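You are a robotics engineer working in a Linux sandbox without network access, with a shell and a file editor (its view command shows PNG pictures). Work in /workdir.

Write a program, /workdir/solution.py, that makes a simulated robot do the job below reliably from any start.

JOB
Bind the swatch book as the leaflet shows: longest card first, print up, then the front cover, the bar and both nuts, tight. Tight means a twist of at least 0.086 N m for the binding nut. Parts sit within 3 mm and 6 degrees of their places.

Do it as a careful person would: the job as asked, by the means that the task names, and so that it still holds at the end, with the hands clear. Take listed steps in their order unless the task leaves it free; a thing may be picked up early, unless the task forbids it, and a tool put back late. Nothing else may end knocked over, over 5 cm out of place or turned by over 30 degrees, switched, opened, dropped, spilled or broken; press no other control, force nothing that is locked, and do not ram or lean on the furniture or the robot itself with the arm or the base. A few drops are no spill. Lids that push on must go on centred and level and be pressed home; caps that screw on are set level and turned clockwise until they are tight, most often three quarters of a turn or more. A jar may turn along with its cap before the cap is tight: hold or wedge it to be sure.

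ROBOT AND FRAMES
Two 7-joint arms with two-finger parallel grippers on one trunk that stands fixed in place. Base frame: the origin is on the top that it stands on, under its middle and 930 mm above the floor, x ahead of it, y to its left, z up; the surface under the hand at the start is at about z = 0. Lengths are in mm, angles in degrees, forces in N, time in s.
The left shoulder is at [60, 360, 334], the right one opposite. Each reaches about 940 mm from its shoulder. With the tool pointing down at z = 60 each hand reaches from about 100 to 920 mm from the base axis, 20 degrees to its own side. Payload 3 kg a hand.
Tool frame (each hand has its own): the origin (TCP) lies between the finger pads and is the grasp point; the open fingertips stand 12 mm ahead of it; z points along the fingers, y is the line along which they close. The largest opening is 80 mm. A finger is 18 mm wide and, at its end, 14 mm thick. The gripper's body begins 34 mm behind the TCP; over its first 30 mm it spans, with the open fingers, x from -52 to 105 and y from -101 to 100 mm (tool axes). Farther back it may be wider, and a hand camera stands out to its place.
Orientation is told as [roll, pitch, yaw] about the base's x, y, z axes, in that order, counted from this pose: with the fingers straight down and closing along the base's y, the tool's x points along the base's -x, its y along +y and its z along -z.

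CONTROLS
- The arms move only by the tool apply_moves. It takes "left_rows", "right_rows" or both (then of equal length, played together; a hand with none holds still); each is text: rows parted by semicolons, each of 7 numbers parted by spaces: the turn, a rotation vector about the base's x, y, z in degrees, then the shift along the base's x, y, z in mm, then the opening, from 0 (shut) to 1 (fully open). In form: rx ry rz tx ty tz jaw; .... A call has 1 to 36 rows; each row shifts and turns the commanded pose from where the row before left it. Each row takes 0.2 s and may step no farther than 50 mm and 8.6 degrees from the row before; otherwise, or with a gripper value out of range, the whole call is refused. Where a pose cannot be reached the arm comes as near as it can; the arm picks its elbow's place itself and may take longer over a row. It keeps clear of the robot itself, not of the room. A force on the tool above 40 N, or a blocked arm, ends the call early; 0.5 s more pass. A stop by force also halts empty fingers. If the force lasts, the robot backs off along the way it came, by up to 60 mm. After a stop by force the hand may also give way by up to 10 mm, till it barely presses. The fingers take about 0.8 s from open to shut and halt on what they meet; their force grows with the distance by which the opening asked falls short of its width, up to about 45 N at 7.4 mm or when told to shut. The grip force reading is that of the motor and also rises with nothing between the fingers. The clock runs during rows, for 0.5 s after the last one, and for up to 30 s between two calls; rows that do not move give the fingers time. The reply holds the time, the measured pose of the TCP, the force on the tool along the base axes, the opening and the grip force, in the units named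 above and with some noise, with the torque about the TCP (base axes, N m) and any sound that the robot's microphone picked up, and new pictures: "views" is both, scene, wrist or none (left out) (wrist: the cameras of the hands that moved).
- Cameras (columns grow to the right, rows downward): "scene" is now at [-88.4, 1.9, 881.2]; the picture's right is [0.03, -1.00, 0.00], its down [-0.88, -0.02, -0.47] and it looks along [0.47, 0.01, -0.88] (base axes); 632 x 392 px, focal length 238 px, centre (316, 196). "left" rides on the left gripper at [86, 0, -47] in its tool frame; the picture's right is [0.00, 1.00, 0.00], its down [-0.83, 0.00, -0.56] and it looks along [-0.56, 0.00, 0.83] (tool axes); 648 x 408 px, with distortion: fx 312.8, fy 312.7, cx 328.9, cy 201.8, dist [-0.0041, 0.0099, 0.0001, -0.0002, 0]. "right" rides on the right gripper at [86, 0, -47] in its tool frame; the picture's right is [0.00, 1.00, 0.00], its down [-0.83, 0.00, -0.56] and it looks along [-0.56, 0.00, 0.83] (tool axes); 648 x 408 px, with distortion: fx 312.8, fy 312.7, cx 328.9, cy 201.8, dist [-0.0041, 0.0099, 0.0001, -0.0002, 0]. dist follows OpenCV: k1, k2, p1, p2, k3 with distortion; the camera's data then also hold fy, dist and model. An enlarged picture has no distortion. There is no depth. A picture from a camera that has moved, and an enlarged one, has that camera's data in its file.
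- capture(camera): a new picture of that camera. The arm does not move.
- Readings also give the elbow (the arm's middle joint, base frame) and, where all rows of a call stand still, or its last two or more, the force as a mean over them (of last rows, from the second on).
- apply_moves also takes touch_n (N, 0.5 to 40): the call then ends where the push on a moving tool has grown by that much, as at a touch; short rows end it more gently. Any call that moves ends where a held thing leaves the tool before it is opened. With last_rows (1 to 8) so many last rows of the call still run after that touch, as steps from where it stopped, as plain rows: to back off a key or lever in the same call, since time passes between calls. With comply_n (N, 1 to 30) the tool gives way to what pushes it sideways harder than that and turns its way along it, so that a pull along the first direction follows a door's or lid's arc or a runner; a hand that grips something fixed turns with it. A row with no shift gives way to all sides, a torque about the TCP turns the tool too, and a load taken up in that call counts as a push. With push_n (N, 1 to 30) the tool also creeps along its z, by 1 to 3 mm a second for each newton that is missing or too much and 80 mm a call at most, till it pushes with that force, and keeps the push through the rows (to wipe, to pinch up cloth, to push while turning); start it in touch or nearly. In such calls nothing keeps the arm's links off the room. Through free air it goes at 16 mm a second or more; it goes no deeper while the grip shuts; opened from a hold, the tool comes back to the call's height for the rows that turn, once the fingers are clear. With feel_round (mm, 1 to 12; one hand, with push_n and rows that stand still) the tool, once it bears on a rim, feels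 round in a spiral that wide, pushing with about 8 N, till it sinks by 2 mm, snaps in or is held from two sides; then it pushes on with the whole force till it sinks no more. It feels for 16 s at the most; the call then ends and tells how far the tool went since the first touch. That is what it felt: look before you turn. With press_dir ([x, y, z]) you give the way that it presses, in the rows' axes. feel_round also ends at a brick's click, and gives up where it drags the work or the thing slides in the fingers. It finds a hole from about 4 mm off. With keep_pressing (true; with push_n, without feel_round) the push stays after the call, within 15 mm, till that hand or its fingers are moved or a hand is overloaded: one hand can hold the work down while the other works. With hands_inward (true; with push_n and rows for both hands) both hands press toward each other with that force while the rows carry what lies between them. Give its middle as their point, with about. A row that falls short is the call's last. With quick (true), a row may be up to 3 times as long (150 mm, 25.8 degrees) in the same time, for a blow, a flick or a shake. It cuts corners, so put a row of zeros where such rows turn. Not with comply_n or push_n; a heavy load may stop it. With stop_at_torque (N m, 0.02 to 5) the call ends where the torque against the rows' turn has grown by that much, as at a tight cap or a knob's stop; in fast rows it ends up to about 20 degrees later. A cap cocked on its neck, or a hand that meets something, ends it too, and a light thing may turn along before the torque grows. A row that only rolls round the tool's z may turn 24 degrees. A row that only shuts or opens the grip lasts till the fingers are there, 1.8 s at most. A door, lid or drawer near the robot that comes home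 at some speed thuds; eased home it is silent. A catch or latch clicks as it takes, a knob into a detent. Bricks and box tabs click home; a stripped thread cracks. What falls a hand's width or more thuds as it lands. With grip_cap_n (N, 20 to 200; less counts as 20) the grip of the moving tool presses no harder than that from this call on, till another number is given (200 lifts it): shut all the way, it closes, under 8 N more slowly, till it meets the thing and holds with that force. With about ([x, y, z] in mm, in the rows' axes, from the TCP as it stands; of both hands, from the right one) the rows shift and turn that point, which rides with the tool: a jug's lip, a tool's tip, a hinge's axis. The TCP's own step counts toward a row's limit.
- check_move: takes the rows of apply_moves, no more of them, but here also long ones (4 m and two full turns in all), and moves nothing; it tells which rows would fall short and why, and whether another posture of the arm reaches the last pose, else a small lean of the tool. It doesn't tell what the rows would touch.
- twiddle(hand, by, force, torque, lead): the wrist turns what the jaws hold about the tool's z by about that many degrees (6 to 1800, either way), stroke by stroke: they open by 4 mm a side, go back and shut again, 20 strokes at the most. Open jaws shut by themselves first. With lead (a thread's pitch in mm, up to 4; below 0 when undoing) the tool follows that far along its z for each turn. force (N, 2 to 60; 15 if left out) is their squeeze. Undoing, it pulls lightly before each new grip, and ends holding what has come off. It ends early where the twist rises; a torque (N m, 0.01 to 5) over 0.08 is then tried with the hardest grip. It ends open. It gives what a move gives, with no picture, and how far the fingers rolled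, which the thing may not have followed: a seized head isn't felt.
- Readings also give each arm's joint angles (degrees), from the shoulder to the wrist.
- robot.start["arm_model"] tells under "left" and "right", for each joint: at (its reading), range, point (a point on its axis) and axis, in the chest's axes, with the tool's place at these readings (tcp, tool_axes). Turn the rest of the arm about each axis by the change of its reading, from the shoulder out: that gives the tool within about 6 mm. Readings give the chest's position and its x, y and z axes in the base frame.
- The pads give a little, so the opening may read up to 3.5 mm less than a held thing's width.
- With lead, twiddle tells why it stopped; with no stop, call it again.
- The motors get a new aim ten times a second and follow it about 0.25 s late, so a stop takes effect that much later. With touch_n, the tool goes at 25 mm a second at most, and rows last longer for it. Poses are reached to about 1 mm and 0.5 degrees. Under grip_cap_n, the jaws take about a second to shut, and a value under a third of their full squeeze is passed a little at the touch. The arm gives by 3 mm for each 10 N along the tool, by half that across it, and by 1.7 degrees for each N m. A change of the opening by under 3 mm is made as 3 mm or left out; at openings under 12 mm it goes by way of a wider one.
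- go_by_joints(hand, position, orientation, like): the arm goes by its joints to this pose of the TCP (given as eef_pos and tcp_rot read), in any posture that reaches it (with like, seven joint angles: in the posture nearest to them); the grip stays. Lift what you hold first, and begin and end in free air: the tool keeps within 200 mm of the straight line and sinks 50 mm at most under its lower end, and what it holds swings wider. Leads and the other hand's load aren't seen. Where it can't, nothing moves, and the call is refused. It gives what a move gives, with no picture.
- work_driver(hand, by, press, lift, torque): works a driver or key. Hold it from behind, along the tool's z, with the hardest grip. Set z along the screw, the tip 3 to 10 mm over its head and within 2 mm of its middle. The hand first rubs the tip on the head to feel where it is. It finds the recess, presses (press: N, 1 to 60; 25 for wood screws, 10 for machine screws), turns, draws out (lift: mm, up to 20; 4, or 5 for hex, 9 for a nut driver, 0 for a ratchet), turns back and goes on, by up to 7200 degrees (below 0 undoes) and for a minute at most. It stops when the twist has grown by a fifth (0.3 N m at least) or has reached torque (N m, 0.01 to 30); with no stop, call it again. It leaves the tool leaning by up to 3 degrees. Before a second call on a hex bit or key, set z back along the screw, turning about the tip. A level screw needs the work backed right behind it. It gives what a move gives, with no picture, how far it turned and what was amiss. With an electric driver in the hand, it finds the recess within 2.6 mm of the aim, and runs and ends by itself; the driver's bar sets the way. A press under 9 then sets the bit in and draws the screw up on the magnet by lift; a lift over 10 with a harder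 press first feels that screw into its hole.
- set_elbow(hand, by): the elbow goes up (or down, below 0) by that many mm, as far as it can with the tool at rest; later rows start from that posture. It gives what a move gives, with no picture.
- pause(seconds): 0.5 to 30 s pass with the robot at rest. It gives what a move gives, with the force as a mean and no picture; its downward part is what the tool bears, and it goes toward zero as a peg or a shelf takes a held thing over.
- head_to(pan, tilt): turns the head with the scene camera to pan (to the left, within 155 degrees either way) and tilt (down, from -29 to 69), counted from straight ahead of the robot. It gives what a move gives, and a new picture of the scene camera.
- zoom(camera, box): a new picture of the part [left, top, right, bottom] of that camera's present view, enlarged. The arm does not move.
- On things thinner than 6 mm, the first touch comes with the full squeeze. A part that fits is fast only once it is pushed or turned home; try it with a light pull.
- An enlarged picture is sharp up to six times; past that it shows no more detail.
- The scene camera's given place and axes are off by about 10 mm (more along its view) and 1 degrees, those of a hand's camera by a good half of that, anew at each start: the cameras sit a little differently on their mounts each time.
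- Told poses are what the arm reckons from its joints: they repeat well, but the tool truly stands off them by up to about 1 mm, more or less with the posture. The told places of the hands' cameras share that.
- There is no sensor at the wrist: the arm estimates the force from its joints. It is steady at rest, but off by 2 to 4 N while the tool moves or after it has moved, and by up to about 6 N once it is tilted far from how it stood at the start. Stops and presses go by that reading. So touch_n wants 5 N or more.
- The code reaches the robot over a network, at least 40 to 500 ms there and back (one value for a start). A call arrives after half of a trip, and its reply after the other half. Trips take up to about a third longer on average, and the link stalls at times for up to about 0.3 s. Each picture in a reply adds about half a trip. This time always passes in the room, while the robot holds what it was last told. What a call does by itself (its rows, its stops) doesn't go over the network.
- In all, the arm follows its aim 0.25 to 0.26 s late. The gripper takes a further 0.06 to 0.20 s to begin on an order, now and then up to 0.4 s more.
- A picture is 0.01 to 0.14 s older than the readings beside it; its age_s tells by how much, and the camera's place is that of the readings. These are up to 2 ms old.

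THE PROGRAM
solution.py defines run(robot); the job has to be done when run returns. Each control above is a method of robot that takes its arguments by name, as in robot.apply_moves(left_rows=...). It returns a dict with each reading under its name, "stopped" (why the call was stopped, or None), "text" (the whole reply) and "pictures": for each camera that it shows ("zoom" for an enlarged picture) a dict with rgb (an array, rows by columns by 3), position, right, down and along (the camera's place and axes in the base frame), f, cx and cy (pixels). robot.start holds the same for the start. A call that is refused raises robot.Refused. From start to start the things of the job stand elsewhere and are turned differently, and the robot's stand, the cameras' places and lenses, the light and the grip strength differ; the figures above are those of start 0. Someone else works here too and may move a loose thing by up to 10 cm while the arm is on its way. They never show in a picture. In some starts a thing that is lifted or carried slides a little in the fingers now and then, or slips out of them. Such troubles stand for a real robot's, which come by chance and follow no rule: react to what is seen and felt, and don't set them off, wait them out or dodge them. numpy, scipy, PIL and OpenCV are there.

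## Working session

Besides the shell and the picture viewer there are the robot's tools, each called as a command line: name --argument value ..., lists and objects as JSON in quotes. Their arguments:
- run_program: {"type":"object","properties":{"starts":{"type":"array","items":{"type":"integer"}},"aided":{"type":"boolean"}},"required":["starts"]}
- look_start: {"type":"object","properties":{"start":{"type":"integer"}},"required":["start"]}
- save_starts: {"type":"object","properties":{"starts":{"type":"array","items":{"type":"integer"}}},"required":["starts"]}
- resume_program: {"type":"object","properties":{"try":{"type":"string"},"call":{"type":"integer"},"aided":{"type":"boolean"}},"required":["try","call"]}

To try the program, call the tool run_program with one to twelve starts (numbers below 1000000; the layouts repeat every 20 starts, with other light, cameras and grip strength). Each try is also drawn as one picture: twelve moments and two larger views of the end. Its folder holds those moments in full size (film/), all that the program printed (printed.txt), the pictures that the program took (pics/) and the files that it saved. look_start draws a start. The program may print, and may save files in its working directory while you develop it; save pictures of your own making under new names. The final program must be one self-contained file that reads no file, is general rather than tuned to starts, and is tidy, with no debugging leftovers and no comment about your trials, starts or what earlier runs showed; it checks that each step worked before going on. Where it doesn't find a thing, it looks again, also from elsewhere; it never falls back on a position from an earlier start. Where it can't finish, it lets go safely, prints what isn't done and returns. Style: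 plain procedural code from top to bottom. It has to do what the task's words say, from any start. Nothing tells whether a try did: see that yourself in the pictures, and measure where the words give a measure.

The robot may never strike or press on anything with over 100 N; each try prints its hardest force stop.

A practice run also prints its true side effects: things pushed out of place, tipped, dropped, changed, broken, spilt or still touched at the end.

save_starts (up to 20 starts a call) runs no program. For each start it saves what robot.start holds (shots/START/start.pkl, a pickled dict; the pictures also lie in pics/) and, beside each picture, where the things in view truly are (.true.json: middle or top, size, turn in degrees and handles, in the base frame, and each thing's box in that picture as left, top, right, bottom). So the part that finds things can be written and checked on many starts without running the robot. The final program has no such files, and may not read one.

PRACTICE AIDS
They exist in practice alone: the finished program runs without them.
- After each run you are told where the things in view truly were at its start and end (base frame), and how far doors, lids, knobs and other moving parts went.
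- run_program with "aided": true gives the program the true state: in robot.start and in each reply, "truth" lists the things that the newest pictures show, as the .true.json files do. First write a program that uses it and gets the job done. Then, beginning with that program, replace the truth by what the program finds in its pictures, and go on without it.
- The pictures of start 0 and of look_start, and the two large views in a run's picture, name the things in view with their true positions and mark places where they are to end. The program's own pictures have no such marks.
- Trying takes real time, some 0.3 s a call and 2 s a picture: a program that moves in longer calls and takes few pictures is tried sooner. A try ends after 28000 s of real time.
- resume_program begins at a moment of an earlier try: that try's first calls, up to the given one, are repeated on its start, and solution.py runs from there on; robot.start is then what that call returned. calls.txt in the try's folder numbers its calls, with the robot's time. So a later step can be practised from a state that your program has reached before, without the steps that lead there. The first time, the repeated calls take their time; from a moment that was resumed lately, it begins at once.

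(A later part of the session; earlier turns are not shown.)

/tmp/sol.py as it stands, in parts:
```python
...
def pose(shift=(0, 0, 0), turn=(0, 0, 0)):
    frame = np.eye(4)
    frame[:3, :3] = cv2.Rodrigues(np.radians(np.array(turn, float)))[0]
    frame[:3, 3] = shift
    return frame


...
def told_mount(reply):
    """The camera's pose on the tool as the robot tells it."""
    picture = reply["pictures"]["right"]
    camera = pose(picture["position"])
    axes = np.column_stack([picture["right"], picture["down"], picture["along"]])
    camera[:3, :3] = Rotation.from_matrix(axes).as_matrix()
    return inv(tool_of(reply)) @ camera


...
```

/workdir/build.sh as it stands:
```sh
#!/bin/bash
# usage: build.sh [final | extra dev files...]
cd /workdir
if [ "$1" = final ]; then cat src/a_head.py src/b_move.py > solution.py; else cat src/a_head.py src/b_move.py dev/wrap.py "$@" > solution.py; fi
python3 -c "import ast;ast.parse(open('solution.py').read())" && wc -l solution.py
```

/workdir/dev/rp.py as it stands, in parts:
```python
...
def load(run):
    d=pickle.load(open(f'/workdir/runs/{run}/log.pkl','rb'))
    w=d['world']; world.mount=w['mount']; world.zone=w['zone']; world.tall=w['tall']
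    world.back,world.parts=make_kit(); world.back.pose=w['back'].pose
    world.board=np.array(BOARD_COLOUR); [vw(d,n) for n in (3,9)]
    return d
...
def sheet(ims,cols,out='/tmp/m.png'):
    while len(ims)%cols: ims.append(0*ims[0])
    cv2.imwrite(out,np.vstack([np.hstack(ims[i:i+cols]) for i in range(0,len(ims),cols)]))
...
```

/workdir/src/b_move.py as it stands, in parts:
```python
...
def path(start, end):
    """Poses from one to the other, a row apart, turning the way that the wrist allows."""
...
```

```bash
cd /workdir; export OMP_NUM_THREADS=1; tail -9 /tmp/after.txt | cut -c1-200; R="$(ls runs | grep -E '^(023|022)_' | tr '\n' ' ')"; echo $R
mkdir -p /tmp/src_new; cp src/*.py /tmp/src_new/
cp /tmp/src_026/*.py src/; for r in $R; do python3 dev/t_plan.py $r 2>&1 | grep _start; done > /tmp/before.txt
cp /tmp/src_new/*.py src/; for r in $R; do python3 dev/t_plan.py $r 2>&1 | grep _start; done > /tmp/after.txt
wc -l /tmp/before.txt /tmp/after.txt; diff <(tr '|' '\n' < /tmp/before.txt) <(tr '|' '\n' < /tmp/after.txt) | cut -c1-200; grep -o '[a-z]* [-0-9]*,[^|]*->[^|]*' /tmp/after.txt
```

```text
  File "/workdir/dev/t_plan.py", line 19, in <module>
    x0,y0=setup(run); out=[]
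          ~~~~~^^^^^
  File "/workdir/dev/t_plan.py", line 6, in setup
    d=load(run); x0,y0=(world.back.pose@middle_of(world.back))[:2,3]
  File "/workdir/dev/rp.py", line 8, in load
    d=pickle.load(open(f'/workdir/runs/{run}/log.pkl','rb'))
                  ~~~~^^^^^^^^^^^^^^^^^^^^^^^^^^^^^^^^^^^^^
FileNotFoundError: [Errno 2] No such file or directory: '/workdir/runs/020_start63/log.pkl'
022_start103 022_start108 022_start109 022_start111 022_start113 022_start118 023_start103 023_start120 023_start121 023_start122 023_start124 023_start125 023_start126 023_start127 023_start129 023_start130
   16 /tmp/before.txt
   16 /tmp/after.txt
   32 total
yel -54,4.0,l20,y180 c3.79 ->[450. 112.] 10,4.0,l-0,y0 c0.00 
yel -54,4.0,l20,y180 c3.67 ->[450. 112.] 10,4.0,l-0,y0 c0.00 
yel -54,4.0,l20,y180 c3.65 ->[400. 112.] 10,4.0,l-0,y0 c0.00 
yel -54,4.0,l20,y180 c3.23 ->[450. 112.] 10,4.0,l-0,y0 c0.00 
yel -54,4.0,l20,y180 c3.38 ->[450. 112.] 10,4.0,l-0,y0 c0.00 
yel -54,4.0,l20,y180 c2.51 ->[450. 112.] 10,4.0,l-0,y0 c0.00 
yel -54,4.0,l20,y180 c3.79 ->[450. 112.] 10,4.0,l-0,y0 c0.00 
yel -54,4.0,l20,y180 c2.63 ->[451. 112.] 10,4.0,l-0,y0 c0.00 
yel -54,4.0,l20,y180 c3.21 ->[450. 112.] 10,4.0,l-0,y0 c0.00 
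yel -54,4.0,l20,y180 c3.70 ->[450. 112.] 10,4.0,l-0,y0 c0.00 
yel -54,4.0,l20,y180 c2.57 ->[450. 112.] 10,4.0,l-0,y0 c0.00 
yel -54,4.0,l20,y180 c3.76 ->[450. 112.] 10,4.0,l-0,y0 c0.00 
yel -54,4.0,l20,y180 c2.39 ->[450. 112.] 10,4.0,l-0,y0 c0.00 
yel -54,4.0,l20,y180 c3.50 ->[449. 112.] 10,4.0,l-0,y0 c0.00 
yel -54,4.0,l20,y180 c3.59 ->[400. 112.] 10,4.0,l-0,y0 c0.00 
yel -54,4.0,l20,y180 c2.51 ->[450. 112.] 10,4.0,l-0,y0 c0.00 
```

```bash
cd /workdir; ./build.sh final; awk 'length>100' solution.py; python3 -m pyflakes solution.py 2>&1 | head; grep -nE 'truth|open\(|pickle|TODO|debug' solution.py; md5sum solution.py; rm -rf /tmp/src_027; cp -r src /tmp/src_027
```

```text
1106 solution.py
python3.13: No module named pyflakes
dd06d79a68086deafcfe5ea7ee7c4cf7  solution.py
```

run_program --starts '[151,152,153,154,155,156,157,158,159,160]'

```text
start 151: the program ran to its end; ended at 782 s after 269 calls; force stops 0; side effects: none; picture: runs/027_start151/film.png
truly, at the start (base frame, mm): back cover middle [325.0, -95.0, 34.0], turned -90.0 degrees; red sample card middle [435.0, -207.0, 21.0], turned -90.0 degrees; blue sample card middle [310.0, 95.0, 21.0], turned -90.0 degrees; green sample card middle [305.0, -285.0, 21.0], turned -90.0 degrees; white sample card middle [450.0, 17.0, 21.0], turned -90.0 degrees; purple sample card middle [295.0, 17.0, 21.0], turned -90.0 degrees; orange sample card middle [460.0, -285.0, 21.0], turned -90.0 degrees; yellow sample card middle [465.0, 95.0, 21.0], turned -90.0 degrees; front cover middle [280.0, -207.0, 21.0], turned -90.0 degrees; binding bar middle [450.0, -95.0, 15.0], turned 0.0 degrees; binding nut middle [495.0, -80.0, 17.0], turned -157.0 degrees; binding nut middle [491.0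, -125.0, 17.0], turned -16.0 degrees; swatch book leaflet middle [676.0, -88.0, 133.0], turned -91.0 degrees; outsize tag pack middle [390.0, -400.0, 18.0], turned 174.0 degrees; sponge middle [510.0, -410.0, 16.0]; rubber stamp middle [280.0, -390.0, 39.0], turned -90.0 degrees
truly, at the end (base frame, mm): back cover middle [324.0, -95.0, 34.0], turned -90.0 degrees; red sample card middle [329.0, -94.0, 16.0], turned -90.0 degrees; blue sample card middle [334.0, -94.0, 19.0], turned -90.0 degrees; green sample card middle [339.0, -94.0, 22.0], turned -90.0 degrees; white sample card middle [344.0, -94.0, 25.0], turned -90.0 degrees; purple sample card middle [349.0, -94.0, 28.0], turned -90.0 degrees; orange sample card middle [354.0, -94.0, 31.0], turned -90.0 degrees; yellow sample card middle [359.0, -94.0, 34.0], turned -90.0 degrees; front cover middle [364.0, -94.0, 37.0], turned -89.0 degrees; binding bar middle [371.0, -94.0, 43.0], turned 91.0 degrees; binding nut middle [395.0, -94.0, 53.0], turned -179.0 degrees; binding nut middle [347.0, -95.0, 53.0], turned -35.0 degrees; beige work board middle [374.0, -95.0, 10.0], turned -90.0 degrees; printed sheet middle [555.0, 439.0, 118.0], its own corners [[750.0, 245.0, 118.0], [659.0, 693.0, 118.0], [360.0, 632.0, 118.0], [451.0, 184.0, 118.0]], 100% lying open; printed sheet middle [555.0, 435.0, 118.0], its own corners [[748.0, 240.0, 118.0], [661.0, 689.0, 118.0], [362.0, 631.0, 118.0], [449.0, 182.0, 118.0]], 100% lying open; printed sheet middle [555.0, 432.0, 117.0], its own corners [[750.0, 238.0, 117.0], [659.0, 686.0, 117.0], [360.0, 626.0, 117.0], [451.0, 178.0, 117.0]], 100% lying open
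The book is bound and both nuts are tight.

start 152: the program ran to its end; ended at 552 s after 363 calls; force stops 0; side effects: none; picture: runs/027_start152/film.png
truly, at the start (base frame, mm): back cover middle [325.0, -95.0, 34.0], turned -90.0 degrees; red sample card middle [435.0, -207.0, 21.0], turned -90.0 degrees; blue sample card middle [310.0, 95.0, 21.0], turned -90.0 degrees; green sample card middle [305.0, -285.0, 21.0], turned -90.0 degrees; white sample card middle [450.0, 17.0, 21.0], turned -90.0 degrees; purple sample card middle [295.0, 17.0, 21.0], turned -90.0 degrees; orange sample card middle [460.0, -285.0, 21.0], turned -90.0 degrees; yellow sample card middle [465.0, 95.0, 21.0], turned -90.0 degrees; front cover middle [280.0, -207.0, 21.0], turned -90.0 degrees; binding bar middle [450.0, -95.0, 15.0], turned 0.0 degrees; binding nut middle [505.0, -67.0, 17.0], turned -90.0 degrees; binding nut middle [505.0, -123.0, 17.0], turned -90.0 degrees; swatch book leaflet middle [680.0, -124.0, 133.0], turned -93.0 degrees; sponge middle [510.0, -410.0, 16.0]; outsize tag pack middle [390.0, -400.0, 18.0], turned 174.0 degrees; printed sheet middle [555.0, 409.0, 113.0], its own corners [[751.0, 216.0, 113.0], [658.0, 664.0, 113.0], [359.0, 602.0, 113.0], [452.0, 154.0, 113.0]], 100% lying open
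truly, at the end (base frame, mm): back cover middle [326.0, -95.0, 34.0], turned -90.0 degrees; red sample card middle [399.0, -217.0, 22.0], turned -58.0 degrees; blue sample card middle [310.0, 95.0, 21.0], turned -90.0 degrees; green sample card middle [305.0, -285.0, 21.0], turned -90.0 degrees; white sample card middle [450.0, 17.0, 21.0], turned -90.0 degrees; purple sample card middle [295.0, 17.0, 21.0], turned -90.0 degrees; orange sample card middle [460.0, -285.0, 21.0], turned -90.0 degrees; yellow sample card middle [465.0, 95.0, 21.0], turned -90.0 degrees; front cover middle [280.0, -207.0, 21.0], turned -90.0 degrees; binding bar middle [450.0, -95.0, 15.0], turned 0.0 degrees; binding nut middle [505.0, -67.0, 17.0], turned -90.0 degrees; binding nut middle [505.0, -123.0, 17.0], turned -90.0 degrees; beige work board middle [375.0, -95.0, 10.0], turned -90.0 degrees; outsize tag pack middle [390.0, -400.0, 18.0], turned 174.0 degrees; sponge middle [510.0, -410.0, 16.0]; swatch book leaflet middle [680.0, -124.0, 133.0], turned -93.0 degrees
Not done: red card, blue card, green card, white card, purple card, orange card, yellow card, front cover, bar, outer nut, inner nut

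start 153: the program ran to its end; ended at 877 s after 254 calls; force stops 0; side effects: none; picture: runs/027_start153/film.png
truly, at the start (base frame, mm): back cover middle [325.0, 5.0, 34.0], turned -90.0 degrees; red sample card middle [435.0, -107.0, 21.0], turned -90.0 degrees; blue sample card middle [310.0, 195.0, 21.0], turned -90.0 degrees; green sample card middle [305.0, -185.0, 21.0], turned -90.0 degrees; white sample card middle [450.0, 117.0, 21.0], turned -90.0 degrees; purple sample card middle [295.0, 117.0, 21.0], turned -90.0 degrees; orange sample card middle [460.0, -185.0, 21.0], turned -90.0 degrees; yellow sample card middle [465.0, 195.0, 21.0], turned -90.0 degrees; front cover middle [280.0, -107.0, 21.0], turned -90.0 degrees; binding bar middle [450.0, 5.0, 15.0], turned 0.0 degrees; binding nut middle [505.0, 33.0, 17.0], turned -90.0 degrees; binding nut middle [494.0, -35.0, 17.0], turned 169.0 degrees; swatch book leaflet middle [684.0, 8.0, 133.0], turned -91.0 degrees; sponge middle [510.0, -310.0, 16.0]; outsize tag pack middle [390.0, -300.0, 18.0], turned 174.0 degrees; printed sheet middle [555.0, 509.0, 113.0], its own corners [[751.0, 316.0, 113.0], [658.0, 764.0, 113.0], [359.0, 702.0, 113.0], [452.0, 254.0, 113.0]], 100% lying open
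truly, at the end (base frame, mm): back cover middle [323.0, 4.0, 34.0], turned -90.0 degrees; red sample card middle [328.0, 4.0, 16.0], turned -90.0 degrees; blue sample card middle [333.0, 4.0, 19.0], turned -90.0 degrees; green sample card middle [338.0, 4.0, 22.0], turned -91.0 degrees; white sample card middle [343.0, 4.0, 25.0], turned -90.0 degrees; purple sample card middle [348.0, 4.0, 28.0], turned -90.0 degrees; orange sample card middle [353.0, 4.0, 31.0], turned -90.0 degrees; yellow sample card middle [358.0, 4.0, 34.0], turned -90.0 degrees; front cover middle [363.0, 4.0, 37.0], turned -90.0 degrees; binding bar middle [370.0, 4.0, 43.0], turned 90.0 degrees; binding nut middle [346.0, 4.0, 53.0], turned -110.0 degrees; binding nut middle [394.0, 4.0, 53.0], turned 148.0 degrees; beige work board middle [373.0, 4.0, 10.0], turned -90.0 degrees; printed sheet middle [555.0, 539.0, 118.0], its own corners [[750.0, 345.0, 118.0], [659.0, 793.0, 118.0], [360.0, 732.0, 118.0], [451.0, 284.0, 118.0]], 100% lying open; printed sheet middle [555.0, 535.0, 118.0], its own corners [[748.0, 340.0, 118.0], [661.0, 789.0, 118.0], [362.0, 731.0, 118.0], [449.0, 282.0, 118.0]], 100% lying open; printed sheet middle [555.0, 532.0, 117.0], its own corners [[750.0, 338.0, 117.0], [659.0, 786.0, 117.0], [360.0, 726.0, 117.0], [451.0, 278.0, 117.0]], 100% lying open
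The book is bound and both nuts are tight.

start 154: the program ran to its end; ended at 853 s after 267 calls; force stops 0; side effects: none; picture: runs/027_start154/film.png
truly, at the start (base frame, mm): back cover middle [325.0, 5.0, 34.0], turned -90.0 degrees; red sample card middle [435.0, -107.0, 21.0], turned -90.0 degrees; blue sample card middle [310.0, 195.0, 21.0], turned -90.0 degrees; green sample card middle [305.0, -185.0, 21.0], turned -90.0 degrees; white sample card middle [450.0, 117.0, 21.0], turned -90.0 degrees; purple sample card middle [295.0, 117.0, 21.0], turned -90.0 degrees; orange sample card middle [460.0, -185.0, 21.0], turned -90.0 degrees; yellow sample card middle [465.0, 195.0, 21.0], turned -90.0 degrees; front cover middle [280.0, -107.0, 21.0], turned -90.0 degrees; binding bar middle [450.0, 5.0, 15.0], turned 0.0 degrees; binding nut middle [514.0, 41.0, 17.0], turned 73.0 degrees; binding nut middle [508.0, -3.0, 17.0], turned -96.0 degrees; sponge middle [510.0, -310.0, 16.0]; job card middle [670.0, -320.0, 0.0], its own corners [[708.0, -384.0, 0.0], [708.0, -256.0, 0.0], [632.0, -256.0, 0.0], [632.0, -384.0, 0.0]], 100% lying open; outsize tag pack middle [390.0, -300.0, 18.0], turned 174.0 degrees; printed sheet middle [555.0, 509.0, 113.0], its own corners [[751.0, 316.0, 113.0], [658.0, 764.0, 113.0], [359.0, 702.0, 113.0], [452.0, 254.0, 113.0]], 100% lying open
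truly, at the end (base frame, mm): back cover middle [325.0, 5.0, 34.0], turned -90.0 degrees; red sample card middle [330.0, 4.0, 16.0], turned -90.0 degrees; blue sample card middle [335.0, 5.0, 19.0], turned -90.0 degrees; green sample card middle [340.0, 5.0, 22.0], turned -90.0 degrees; white sample card middle [345.0, 4.0, 25.0], turned -90.0 degrees; purple sample card middle [350.0, 4.0, 28.0], turned -90.0 degrees; orange sample card middle [355.0, 4.0, 31.0], turned -90.0 degrees; yellow sample card middle [360.0, 5.0, 34.0], turned -90.0 degrees; front cover middle [365.0, 4.0, 37.0], turned -90.0 degrees; binding bar middle [372.0, 5.0, 43.0], turned 90.0 degrees; binding nut middle [396.0, 5.0, 53.0], turned 48.0 degrees; binding nut middle [348.0, 5.0, 53.0], turned -117.0 degrees; beige work board middle [375.0, 5.0, 10.0], turned -90.0 degrees; printed sheet middle [555.0, 539.0, 118.0], its own corners [[750.0, 345.0, 118.0], [659.0, 793.0, 118.0], [360.0, 732.0, 118.0], [451.0, 284.0, 118.0]], 100% lying open; printed sheet middle [555.0, 535.0, 118.0], its own corners [[748.0, 340.0, 118.0], [661.0, 789.0, 118.0], [362.0, 731.0, 118.0], [449.0, 282.0, 118.0]], 100% lying open; printed sheet middle [555.0, 532.0, 117.0], its own corners [[750.0, 338.0, 117.0], [659.0, 786.0, 117.0], [360.0, 726.0, 117.0], [451.0, 278.0, 117.0]], 100% lying open
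The book is bound and both nuts are tight.

start 155: the program ran to its end; ended at 1019 s after 380 calls; force stops 0; side effects: none; picture: runs/027_start155/film.png
truly, at the start (base frame, mm): back cover middle [325.0, -95.0, 34.0], turned -90.0 degrees; red sample card middle [435.0, -207.0, 21.0], turned -90.0 degrees; blue sample card middle [310.0, 95.0, 21.0], turned -90.0 degrees; green sample card middle [305.0, -285.0, 21.0], turned -90.0 degrees; white sample card middle [450.0, 17.0, 21.0], turned -90.0 degrees; purple sample card middle [295.0, 17.0, 21.0], turned -90.0 degrees; orange sample card middle [460.0, -285.0, 21.0], turned -90.0 degrees; yellow sample card middle [465.0, 95.0, 21.0], turned -90.0 degrees; front cover middle [280.0, -207.0, 21.0], turned -90.0 degrees; binding bar middle [447.0, -107.0, 15.0], turned 175.0 degrees; binding nut middle [490.0, -60.0, 17.0], turned -13.0 degrees; binding nut middle [505.0, -123.0, 17.0], turned -90.0 degrees; sponge middle [510.0, -410.0, 16.0]; outsize tag pack middle [390.0, -400.0, 18.0], turned 174.0 degrees; swatch book leaflet middle [675.0, -95.0, 133.0], turned -91.0 degrees; job card middle [670.0, -420.0, 0.0], its own corners [[708.0, -483.0, 0.0], [708.0, -356.0, 0.0], [632.0, -356.0, 0.0], [632.0, -483.0, 0.0]], 100% lying open
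truly, at the end (base frame, mm): back cover middle [325.0, -95.0, 34.0], turned -90.0 degrees; red sample card middle [330.0, -95.0, 16.0], turned -90.0 degrees; blue sample card middle [335.0, -95.0, 19.0], turned -90.0 degrees; green sample card middle [340.0, -95.0, 22.0], turned -90.0 degrees; white sample card middle [345.0, -95.0, 25.0], turned -90.0 degrees; purple sample card middle [350.0, -95.0, 28.0], turned -90.0 degrees; orange sample card middle [355.0, -95.0, 31.0], turned -90.0 degrees; yellow sample card middle [360.0, -95.0, 34.0], turned -90.0 degrees; front cover middle [365.0, -95.0, 37.0], turned -90.0 degrees; binding bar middle [372.0, -94.0, 43.0], turned -90.0 degrees; binding nut middle [348.0, -95.0, 53.0], turned -50.0 degrees; binding nut middle [396.0, -94.0, 53.0], turned -115.0 degrees; beige work board middle [375.0, -95.0, 10.0], turned -90.0 degrees; printed sheet middle [555.0, 439.0, 118.0], its own corners [[750.0, 245.0, 118.0], [659.0, 693.0, 118.0], [360.0, 632.0, 118.0], [451.0, 185.0, 118.0]], 100% lying open; printed sheet middle [555.0, 436.0, 118.0], its own corners [[748.0, 241.0, 118.0], [661.0, 689.0, 118.0], [361.0, 631.0, 118.0], [449.0, 182.0, 118.0]], 100% lying open; printed sheet middle [555.0, 432.0, 117.0], its own corners [[750.0, 238.0, 117.0], [659.0, 686.0, 117.0], [360.0, 626.0, 117.0], [451.0, 178.0, 117.0]], 100% lying open
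The book is bound and both nuts are tight.

start 156: the program ran to its end; ended at 779 s after 258 calls; force stops 0; side effects: none; picture: runs/027_start156/film.png
truly, at the start (base frame, mm): back cover middle [325.0, -45.0, 34.0], turned -90.0 degrees; red sample card middle [435.0, -157.0, 21.0], turned -90.0 degrees; blue sample card middle [310.0, 145.0, 21.0], turned -90.0 degrees; green sample card middle [305.0, -235.0, 21.0], turned -90.0 degrees; white sample card middle [450.0, 67.0, 21.0], turned -90.0 degrees; purple sample card middle [295.0, 67.0, 21.0], turned -90.0 degrees; orange sample card middle [460.0, -235.0, 21.0], turned -90.0 degrees; yellow sample card middle [465.0, 145.0, 21.0], turned -90.0 degrees; front cover middle [280.0, -157.0, 21.0], turned -90.0 degrees; binding bar middle [450.0, -45.0, 15.0], turned 0.0 degrees; binding nut middle [524.0, -20.0, 17.0], turned -90.0 degrees; binding nut middle [505.0, -73.0, 17.0], turned -90.0 degrees; sponge middle [510.0, -360.0, 16.0]; job card middle [670.0, -370.0, 0.0], its own corners [[708.0, -434.0, 0.0], [708.0, -306.0, 0.0], [632.0, -306.0, 0.0], [632.0, -434.0, 0.0]], 100% lying open; swatch book leaflet middle [671.0, -56.0, 133.0], turned -90.0 degrees; outsize tag pack middle [390.0, -350.0, 18.0], turned 174.0 degrees
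truly, at the end (base frame, mm): back cover middle [325.0, -45.0, 34.0], turned -90.0 degrees; red sample card middle [330.0, -44.0, 16.0], turned -90.0 degrees; blue sample card middle [335.0, -44.0, 19.0], turned -90.0 degrees; green sample card middle [340.0, -45.0, 22.0], turned -90.0 degrees; white sample card middle [345.0, -45.0, 25.0], turned -89.0 degrees; purple sample card middle [350.0, -45.0, 28.0], turned -90.0 degrees; orange sample card middle [355.0, -45.0, 31.0], turned -90.0 degrees; yellow sample card middle [360.0, -45.0, 34.0], turned -90.0 degrees; front cover middle [365.0, -45.0, 37.0], turned -90.0 degrees; binding bar middle [372.0, -45.0, 43.0], turned 91.0 degrees; binding nut middle [348.0, -45.0, 53.0], turned -118.0 degrees; binding nut middle [396.0, -45.0, 53.0], turned -112.0 degrees; beige work board middle [375.0, -45.0, 10.0], turned -90.0 degrees; printed sheet middle [555.0, 489.0, 118.0], its own corners [[750.0, 295.0, 118.0], [659.0, 743.0, 118.0], [360.0, 682.0, 118.0], [451.0, 234.0, 118.0]], 100% lying open; printed sheet middle [555.0, 485.0, 118.0], its own corners [[748.0, 290.0, 118.0], [661.0, 739.0, 118.0], [362.0, 681.0, 118.0], [449.0, 232.0, 118.0]], 100% lying open; printed sheet middle [555.0, 482.0, 117.0], its own corners [[750.0, 288.0, 117.0], [659.0, 736.0, 117.0], [360.0, 676.0, 117.0], [451.0, 228.0, 117.0]], 100% lying open
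The book is bound and both nuts are tight.

start 157: the program ran to its end; ended at 852 s after 249 calls; force stops 0; side effects: none; picture: runs/027_start157/film.png
truly, at the start (base frame, mm): back cover middle [325.0, -45.0, 34.0], turned -90.0 degrees; red sample card middle [435.0, -157.0, 21.0], turned -90.0 degrees; blue sample card middle [310.0, 145.0, 21.0], turned -90.0 degrees; green sample card middle [305.0, -235.0, 21.0], turned -90.0 degrees; white sample card middle [450.0, 67.0, 21.0], turned -90.0 degrees; purple sample card middle [295.0, 67.0, 21.0], turned -90.0 degrees; orange sample card middle [460.0, -235.0, 21.0], turned -90.0 degrees; yellow sample card middle [465.0, 145.0, 21.0], turned -90.0 degrees; front cover middle [280.0, -157.0, 21.0], turned -90.0 degrees; binding bar middle [450.0, -45.0, 15.0], turned 0.0 degrees; binding nut middle [497.0, -35.0, 17.0], turned -24.0 degrees; binding nut middle [505.0, -73.0, 17.0], turned -90.0 degrees; swatch book leaflet middle [668.0, -62.0, 133.0], turned -94.0 degrees; sponge middle [510.0, -360.0, 16.0]; outsize tag pack middle [390.0, -350.0, 18.0], turned 174.0 degrees; job card middle [670.0, -370.0, 0.0], its own corners [[708.0, -433.0, 0.0], [708.0, -306.0, 0.0], [632.0, -306.0, 0.0], [632.0, -433.0, 0.0]], 100% lying open
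truly, at the end (base frame, mm): back cover middle [325.0, -45.0, 34.0], turned -90.0 degrees; red sample card middle [331.0, -45.0, 16.0], turned -89.0 degrees; blue sample card middle [336.0, -45.0, 19.0], turned -90.0 degrees; green sample card middle [341.0, -45.0, 22.0], turned -89.0 degrees; white sample card middle [346.0, -45.0, 25.0], turned -90.0 degrees; purple sample card middle [351.0, -45.0, 28.0], turned -90.0 degrees; orange sample card middle [356.0, -45.0, 31.0], turned -90.0 degrees; yellow sample card middle [361.0, -45.0, 34.0], turned -89.0 degrees; front cover middle [366.0, -45.0, 37.0], turned -90.0 degrees; binding bar middle [373.0, -45.0, 43.0], turned 91.0 degrees; binding nut middle [348.0, -45.0, 53.0], turned -47.0 degrees; binding nut middle [396.0, -45.0, 53.0], turned -110.0 degrees; beige work board middle [375.0, -45.0, 10.0], turned -90.0 degrees; printed sheet middle [555.0, 489.0, 118.0], its own corners [[750.0, 295.0, 118.0], [659.0, 743.0, 118.0], [360.0, 682.0, 118.0], [451.0, 235.0, 118.0]], 100% lying open; printed sheet middle [555.0, 486.0, 118.0], its own corners [[748.0, 291.0, 118.0], [661.0, 739.0, 118.0], [361.0, 681.0, 118.0], [449.0, 232.0, 118.0]], 100% lying open; printed sheet middle [555.0, 482.0, 117.0], its own corners [[750.0, 288.0, 117.0], [659.0, 736.0, 117.0], [360.0, 676.0, 117.0], [451.0, 228.0, 117.0]], 100% lying open
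The book is bound and both nuts are tight.

start 158: the program ran to its end; ended at 770 s after 266 calls; force stops 0; side effects: none; picture: runs/027_start158/film.png
truly, at the start (base frame, mm): back cover middle [325.0, 105.0, 34.0], turned -90.0 degrees; red sample card middle [435.0, -7.0, 21.0], turned -90.0 degrees; blue sample card middle [310.0, 295.0, 21.0], turned -90.0 degrees; green sample card middle [305.0, -85.0, 21.0], turned -90.0 degrees; white sample card middle [450.0, 217.0, 21.0], turned -90.0 degrees; purple sample card middle [295.0, 217.0, 21.0], turned -90.0 degrees; orange sample card middle [460.0, -85.0, 21.0], turned -90.0 degrees; yellow sample card middle [465.0, 295.0, 21.0], turned -90.0 degrees; front cover middle [280.0, -7.0, 21.0], turned -90.0 degrees; binding bar middle [450.0, 105.0, 15.0], turned 0.0 degrees; binding nut middle [505.0, 133.0, 17.0], turned -90.0 degrees; printed sheet middle [555.0, 609.0, 113.0], its own corners [[751.0, 416.0, 113.0], [658.0, 864.0, 113.0], [359.0, 802.0, 113.0], [452.0, 354.0, 113.0]], 100% lying open; printed sheet middle [555.0, 612.0, 114.0], its own corners [[749.0, 418.0, 114.0], [660.0, 866.0, 114.0], [361.0, 807.0, 114.0], [450.0, 359.0, 114.0]], 100% lying open; printed sheet middle [555.0, 616.0, 115.0], its own corners [[750.0, 422.0, 115.0], [659.0, 870.0, 114.0], [360.0, 810.0, 114.0], [451.0, 362.0, 114.0]], 100% lying open; printed sheet middle [555.0, 619.0, 115.0], its own corners [[748.0, 424.0, 115.0], [661.0, 872.0, 115.0], [362.0, 814.0, 115.0], [449.0, 365.0, 115.0]], 100% lying open; printed sheet bundle middle [556.0, 609.0, 102.0], turned 101.0 degrees
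truly, at the end (base frame, mm): back cover middle [325.0, 105.0, 34.0], turned -90.0 degrees; red sample card middle [330.0, 104.0, 16.0], turned -89.0 degrees; blue sample card middle [335.0, 105.0, 19.0], turned -89.0 degrees; green sample card middle [340.0, 105.0, 22.0], turned -89.0 degrees; white sample card middle [345.0, 104.0, 25.0], turned -89.0 degrees; purple sample card middle [350.0, 105.0, 28.0], turned -90.0 degrees; orange sample card middle [355.0, 104.0, 31.0], turned -90.0 degrees; yellow sample card middle [360.0, 105.0, 34.0], turned -90.0 degrees; front cover middle [365.0, 105.0, 37.0], turned -90.0 degrees; binding bar middle [372.0, 105.0, 43.0], turned 90.0 degrees; binding nut middle [348.0, 105.0, 53.0], turned -112.0 degrees; binding nut middle [396.0, 105.0, 53.0], turned -98.0 degrees; beige work board middle [375.0, 105.0, 10.0], turned -90.0 degrees; printed sheet middle [555.0, 609.0, 113.0], its own corners [[751.0, 416.0, 113.0], [658.0, 864.0, 113.0], [359.0, 802.0, 113.0], [452.0, 354.0, 113.0]], 100% lying open; printed sheet middle [555.0, 612.0, 114.0], its own corners [[749.0, 418.0, 114.0], [660.0, 866.0, 114.0], [361.0, 807.0, 114.0], [450.0, 359.0, 114.0]], 100% lying open; printed sheet middle [555.0, 616.0, 115.0], its own corners [[750.0, 422.0, 115.0], [659.0, 870.0, 114.0], [360.0, 810.0, 114.0], [451.0, 362.0, 114.0]], 100% lying open
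The book is bound and both nuts are tight.

start 159: the program ran to its end; ended at 756 s after 249 calls; force stops 0; side effects: none; picture: runs/027_start159/film.png
truly, at the start (base frame, mm): back cover middle [325.0, 5.0, 34.0], turned -90.0 degrees; red sample card middle [435.0, -107.0, 21.0], turned -90.0 degrees; blue sample card middle [310.0, 195.0, 21.0], turned -90.0 degrees; green sample card middle [305.0, -185.0, 21.0], turned -90.0 degrees; white sample card middle [450.0, 117.0, 21.0], turned -90.0 degrees; purple sample card middle [295.0, 117.0, 21.0], turned -90.0 degrees; orange sample card middle [460.0, -185.0, 21.0], turned -90.0 degrees; yellow sample card middle [465.0, 195.0, 21.0], turned -90.0 degrees; front cover middle [280.0, -107.0, 21.0], turned -90.0 degrees; binding bar middle [450.0, 5.0, 15.0], turned 0.0 degrees; binding nut middle [510.0, 47.0, 17.0], turned -131.0 degrees; binding nut middle [505.0, -23.0, 17.0], turned -90.0 degrees; sponge middle [510.0, -310.0, 16.0]; outsize tag pack middle [390.0, -300.0, 18.0], turned 174.0 degrees; printed sheet middle [555.0, 509.0, 113.0], its own corners [[750.0, 316.0, 113.0], [658.0, 764.0, 113.0], [359.0, 702.0, 113.0], [452.0, 255.0, 113.0]], 100% lying open; printed sheet middle [555.0, 513.0, 114.0], its own corners [[749.0, 318.0, 114.0], [660.0, 766.0, 114.0], [361.0, 707.0, 114.0], [450.0, 259.0, 114.0]], 100% lying open
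truly, at the end (base frame, mm): back cover middle [325.0, 5.0, 34.0], turned -90.0 degrees; red sample card middle [330.0, 5.0, 16.0], turned -90.0 degrees; blue sample card middle [335.0, 4.0, 19.0], turned -90.0 degrees; green sample card middle [340.0, 5.0, 22.0], turned -90.0 degrees; white sample card middle [345.0, 5.0, 25.0], turned -90.0 degrees; purple sample card middle [350.0, 5.0, 28.0], turned -91.0 degrees; orange sample card middle [355.0, 4.0, 31.0], turned -90.0 degrees; yellow sample card middle [360.0, 4.0, 34.0], turned -90.0 degrees; front cover middle [364.0, 5.0, 37.0], turned -90.0 degrees; binding bar middle [372.0, 4.0, 43.0], turned 90.0 degrees; binding nut middle [396.0, 5.0, 53.0], turned -149.0 degrees; binding nut middle [348.0, 5.0, 53.0], turned -111.0 degrees; beige work board middle [375.0, 5.0, 10.0], turned -90.0 degrees; printed sheet middle [555.0, 539.0, 118.0], its own corners [[750.0, 345.0, 118.0], [659.0, 793.0, 118.0], [360.0, 732.0, 118.0], [451.0, 285.0, 118.0]], 100% lying open; printed sheet middle [555.0, 536.0, 118.0], its own corners [[748.0, 341.0, 118.0], [661.0, 789.0, 118.0], [361.0, 731.0, 118.0], [449.0, 282.0, 118.0]], 100% lying open; printed sheet middle [555.0, 532.0, 117.0], its own corners [[750.0, 338.0, 117.0], [659.0, 786.0, 117.0], [360.0, 726.0, 117.0], [451.0, 278.0, 117.0]], 100% lying open
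The book is bound and both nuts are tight.

start 160: the program ran to its end; ended at 743 s after 248 calls; force stops 0; side effects: none; picture: runs/027_start160/film.png
truly, at the start (base frame, mm): back cover middle [325.0, 5.0, 34.0], turned -90.0 degrees; red sample card middle [435.0, -107.0, 21.0], turned -90.0 degrees; blue sample card middle [310.0, 195.0, 21.0], turned -90.0 degrees; green sample card middle [305.0, -185.0, 21.0], turned -90.0 degrees; white sample card middle [450.0, 117.0, 21.0], turned -90.0 degrees; purple sample card middle [295.0, 117.0, 21.0], turned -90.0 degrees; orange sample card middle [460.0, -185.0, 21.0], turned -90.0 degrees; yellow sample card middle [465.0, 195.0, 21.0], turned -90.0 degrees; front cover middle [280.0, -107.0, 21.0], turned -90.0 degrees; binding bar middle [450.0, 5.0, 15.0], turned 0.0 degrees; binding nut middle [505.0, 33.0, 17.0], turned -90.0 degrees; binding nut middle [488.0, -5.0, 17.0], turned 88.0 degrees; sponge middle [510.0, -310.0, 16.0]; job card middle [670.0, -320.0, 0.0], its own corners [[708.0, -384.0, 0.0], [708.0, -256.0, 0.0], [632.0, -256.0, 0.0], [632.0, -384.0, 0.0]], 100% lying open; swatch book leaflet middle [672.0, -15.0, 133.0], turned -94.0 degrees; printed sheet middle [555.0, 509.0, 113.0], its own corners [[751.0, 316.0, 113.0], [658.0, 764.0, 113.0], [359.0, 702.0, 113.0], [452.0, 254.0, 113.0]], 100% lying open
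truly, at the end (base frame, mm): back cover middle [325.0, 5.0, 34.0], turned -90.0 degrees; red sample card middle [331.0, 5.0, 16.0], turned -90.0 degrees; blue sample card middle [335.0, 5.0, 19.0], turned -90.0 degrees; green sample card middle [340.0, 5.0, 22.0], turned -90.0 degrees; white sample card middle [345.0, 5.0, 25.0], turned -90.0 degrees; purple sample card middle [350.0, 4.0, 28.0], turned -90.0 degrees; orange sample card middle [355.0, 4.0, 31.0], turned -90.0 degrees; yellow sample card middle [360.0, 5.0, 34.0], turned -90.0 degrees; front cover middle [365.0, 5.0, 37.0], turned -90.0 degrees; binding bar middle [373.0, 4.0, 43.0], turned 90.0 degrees; binding nut middle [348.0, 5.0, 53.0], turned -112.0 degrees; binding nut middle [396.0, 5.0, 53.0], turned 58.0 degrees; beige work board middle [375.0, 5.0, 10.0], turned -90.0 degrees; printed sheet middle [555.0, 539.0, 118.0], its own corners [[750.0, 345.0, 118.0], [659.0, 793.0, 118.0], [360.0, 732.0, 118.0], [451.0, 284.0, 118.0]], 100% lying open; printed sheet middle [555.0, 535.0, 118.0], its own corners [[748.0, 340.0, 118.0], [661.0, 789.0, 118.0], [362.0, 731.0, 118.0], [449.0, 282.0, 118.0]], 100% lying open; printed sheet middle [555.0, 532.0, 117.0], its own corners [[750.0, 338.0, 117.0], [659.0, 786.0, 117.0], [360.0, 726.0, 117.0], [451.0, 278.0, 117.0]], 100% lying open
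The book is bound and both nuts are tight.
```

```bash
cd /workdir; ls runs/027_start152 ; ls runs/027_start152/pics | wc -l; cut -c1-230 runs/027_start152/calls.txt | sed -n '1,2p;24,75p'
```

```text
calls.txt
film
film.png
pics
printed.txt
solution.py
280
1 3.7 s apply_moves
2 6.7 s apply_moves
24 43.9 s apply_moves
25 44.6 s apply_moves
26 47.8 s apply_moves
27 48.5 s apply_moves
28 55.0 s apply_moves
29 55.7 s apply_moves
30 59.0 s apply_moves
31 59.8 s apply_moves
32 61.4 s apply_moves
33 64.0 s apply_moves
34 69.3 s apply_moves
35 70.0 s apply_moves
36 71.4 s apply_moves
37 72.2 s apply_moves
38 76.6 s apply_moves
39 77.7 s apply_moves
40 94.6 s apply_moves
41 95.4 s apply_moves
42 100.5 s apply_moves
43 101.2 s apply_moves
44 102.0 s apply_moves
45 105.7 s apply_moves
46 106.5 s apply_moves
47 107.8 s apply_moves
48 108.6 s apply_moves
49 111.6 s apply_moves
50 112.6 s apply_moves
51 117.9 s apply_moves
52 118.7 s apply_moves
53 122.5 s apply_moves
54 123.2 s apply_moves
55 124.0 s apply_moves
56 127.3 s apply_moves
57 128.9 s apply_moves
58 129.6 s apply_moves
59 132.7 s apply_moves
60 133.5 s apply_moves
61 142.6 s apply_moves
62 143.3 s apply_moves
63 148.2 s apply_moves
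64 149.2 s apply_moves
65 152.1 s apply_moves
66 152.9 s apply_moves
67 155.0 s apply_moves
68 155.7 s apply_moves
69 156.7 s apply_moves
70 162.1 s apply_moves
71 162.9 s apply_moves
72 164.6 s apply_moves
73 166.6 s apply_moves
74 167.4 s apply_moves
75 171.7 s apply_moves
```

View /workdir/runs/027_start152/film.png

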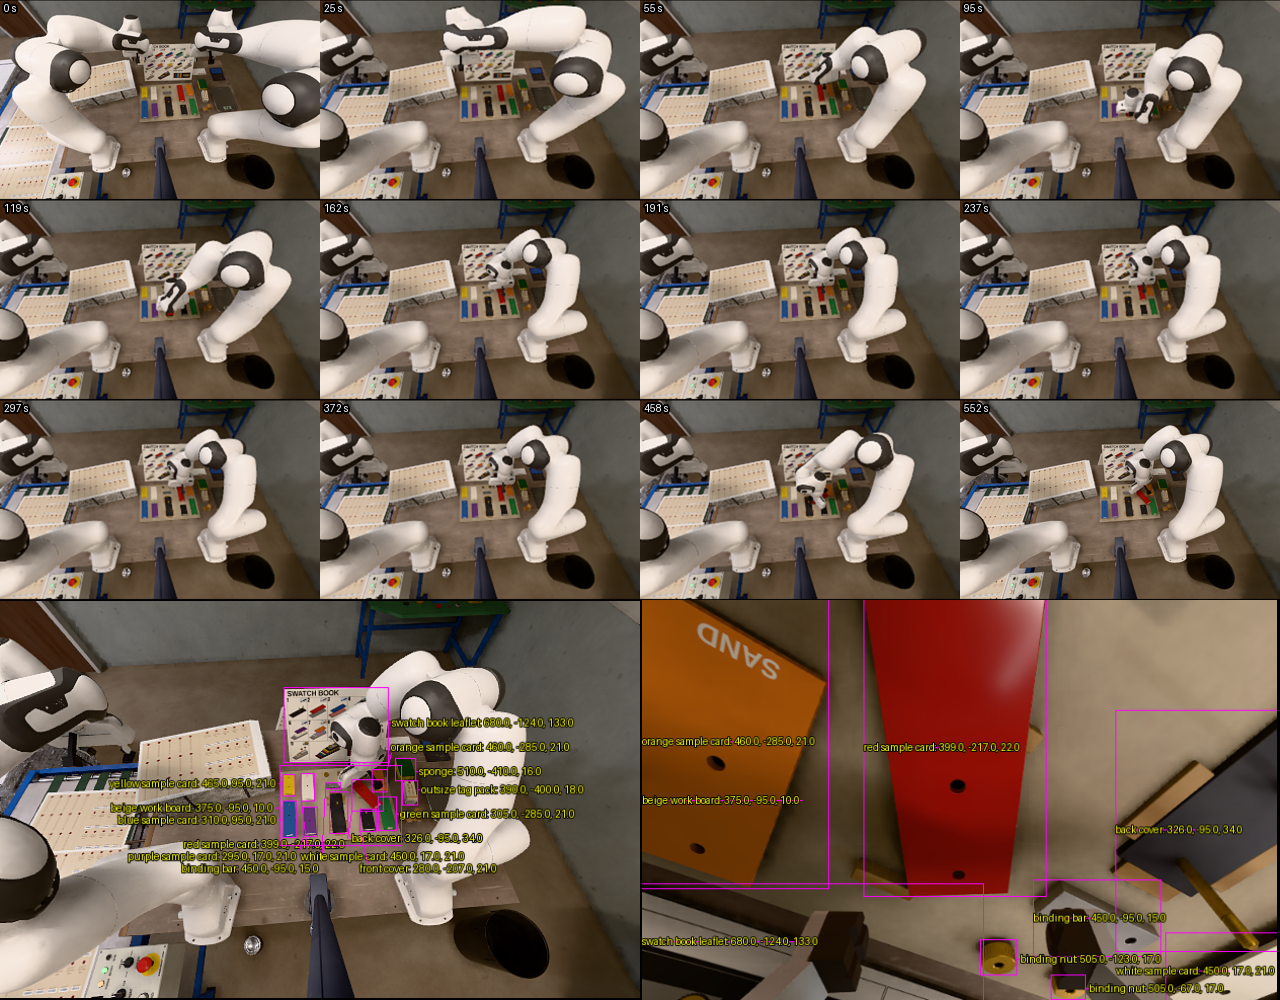

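```bash
cd /workdir; export OMP_NUM_THREADS=1; ls runs/027_start152/pics | grep png | tr '\n' ' '; cat runs/027_start152/pics/$(ls runs/027_start152/pics | grep json | sed -n 20p); cat > dev/pics.py <<'E'
"""contact sheet and tool poses from the pictures of a plain (unlogged) try"""
import sys,json,glob; sys.path.insert(0,'/workdir/dev')
from rp import *
run,a,b=sys.argv[1],int(sys.argv[2]),int(sys.argv[3])
fs=sorted(glob.glob(f'/workdir/runs/{run}/pics/*_right.png'))
def cam(f):
    j=json.load(open(f[:-4]+'.json')); c=pose(j['position']); c[:3,:3]=np.column_stack([j['right'],j['down'],j['along']]); return c,j
M=pose((86,0,-47)); M[:3,:3]=np.column_stack([(0,1,0),(-.83,0,-.56),(-.56,0,.83)])
ims=[]
for k,f in enumerate(fs[a:b],a):
    c,j=cam(f); t=c@inv(M); e=Rotation.from_matrix((t@pose(turn=(0,180,0)))[:3,:3]).as_euler('xyz',degrees=True)
    print(k,f.split('/')[-1][:3],t[:3,3].round(0),e.round(0))
    im=cv2.resize(cv2.imread(f),None,fx=.6,fy=.6,interpolation=cv2.INTER_AREA); cv2.putText(im,str(k),(3,18),0,.6,(0,255,255),2); ims.append(im)
sheet(ims,4)
E
python3 dev/pics.py 027_start152 13 37
```

```text
000_left.png 000_right.png 000_scene.png 004_right.png 007_right.png 009_right.png 011_right.png 014_right.png 016_right.png 019_right.png 021_right.png 023_right.png 026_right.png 029_right.png 031_right.png 034_right.png 037_right.png 039_right.png 045_right.png 047_right.png 053_right.png 057_right.png 059_right.png 062_right.png 067_right.png 071_right.png 075_right.png 077_right.png 080_right.png 085_right.png 087_right.png 091_right.png 097_right.png 099_right.png 101_right.png 103_right.png 105_right.png 107_right.png 110_right.png 115_right.png 117_right.png 119_right.png 125_right.png 129_right.png 131_right.png 134_right.png 136_right.png 138_right.png 140_right.png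 145_right.png 147_right.png 149_right.png 155_right.png 159_right.png 161_right.png 163_right.png 166_right.png 168_right.png 170_right.png 176_right.png 178_right.png 180_right.png 186_right.png 188_right.png 190_right.png 192_right.png 194_right.png 196_right.png 198_right.png 203_right.png 205_right.png 207_right.png 212_right.png 217_right.png 219_right.png 221_right.png 223_right.png 225_right.png 227_right.png 232_right.png 234_right.png 236_right.png 241_right.png 246_right.png 248_right.png 250_right.png 252_right.png 254_right.png 256_right.png 260_right.png 263_right.png 265_right.png 270_right.png 274_right.png 276_right.png 278_right.png 281_right.png 283_right.png 285_right.png 289_right.png 291_right.png 293_right.png 299_right.png 303_right.png 305_right.png 307_right.png 309_right.png 311_right.png 313_right.png 318_right.png 320_right.png 323_right.png 328_right.png 333_right.png 335_right.png 337_right.png 339_right.png 341_right.png 343_right.png 348_right.png 350_right.png 353_right.png 358_right.png 360_right.png 362_right.png 364_right.png 366_right.png 368_right.png 370_right.png 375_right.png 377_right.png 379_right.png 384_right.png 388_right.png 390_right.png 392_right.png 395_right.png 397_right.png 399_right.png 404_right.png {"position": [353.1, -96.7, 106.6], "right": [-0.0029, -1.0, 0.0004], "down": [-0.8282, 0.0026, 0.5604], "along": [-0.5604, 0.0013, -0.8282], "f": 312.8, "cx": 328.9, "cy": 201.8, "fy": 312.7, "dist": [-0.0041, 0.0099, 0.0001, -0.0002, 0], "model": "radial", "age_s": 0.05}13 034 [ 368. -102.  111.] [-0. -0. -0.]
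14 037 [ 487. -208.   90.] [ 0. -0.  0.]
15 039 [ 486. -208.   27.] [ 0. -0.  0.]
16 045 [267. -95.  76.] [  -0.   -0. -180.]
17 047 [267. -96.  60.] [  0.  -0. 180.]
18 053 [266. -96.  29.] [   0.   -0. -179.]
19 057 [268. -96.  76.] [  0.  -0. 180.]
20 059 [269. -97.  71.] [  0. -22. 179.]
21 062 [269. -96.  54.] [   0.  -22. -180.]
22 067 [267. -97.  46.] [  0. -17. 179.]
23 071 [269. -96.  72.] [  0. -22. 180.]
24 075 [ 268. -101.   84.] [   1.  -36. -175.]
25 077 [275. -97.  84.] [   1.  -36. -174.]
26 080 [ 474. -207.   83.] [  1. -36.   2.]
27 085 [ 447. -208.  149.] [-0. -8.  1.]
28 087 [ 448. -208.  149.] [-0. -8.  1.]
29 091 [ 469. -206.   27.] [-0. -0.  2.]
30 097 [ 330. -132.   74.] [ -0.  -0. 122.]
31 099 [ 326. -130.   73.] [ -1.  -0. 125.]
32 101 [ 320. -128.   72.] [ -1.  -0. 129.]
33 103 [ 318. -128.   74.] [ -1.  -0. 130.]
34 105 [ 312. -126.   73.] [ -2.   0. 133.]
35 107 [ 308. -123.   72.] [ -2.  -0. 137.]
36 110 [ 450. -192.   73.] [-1. -1. 27.]
```

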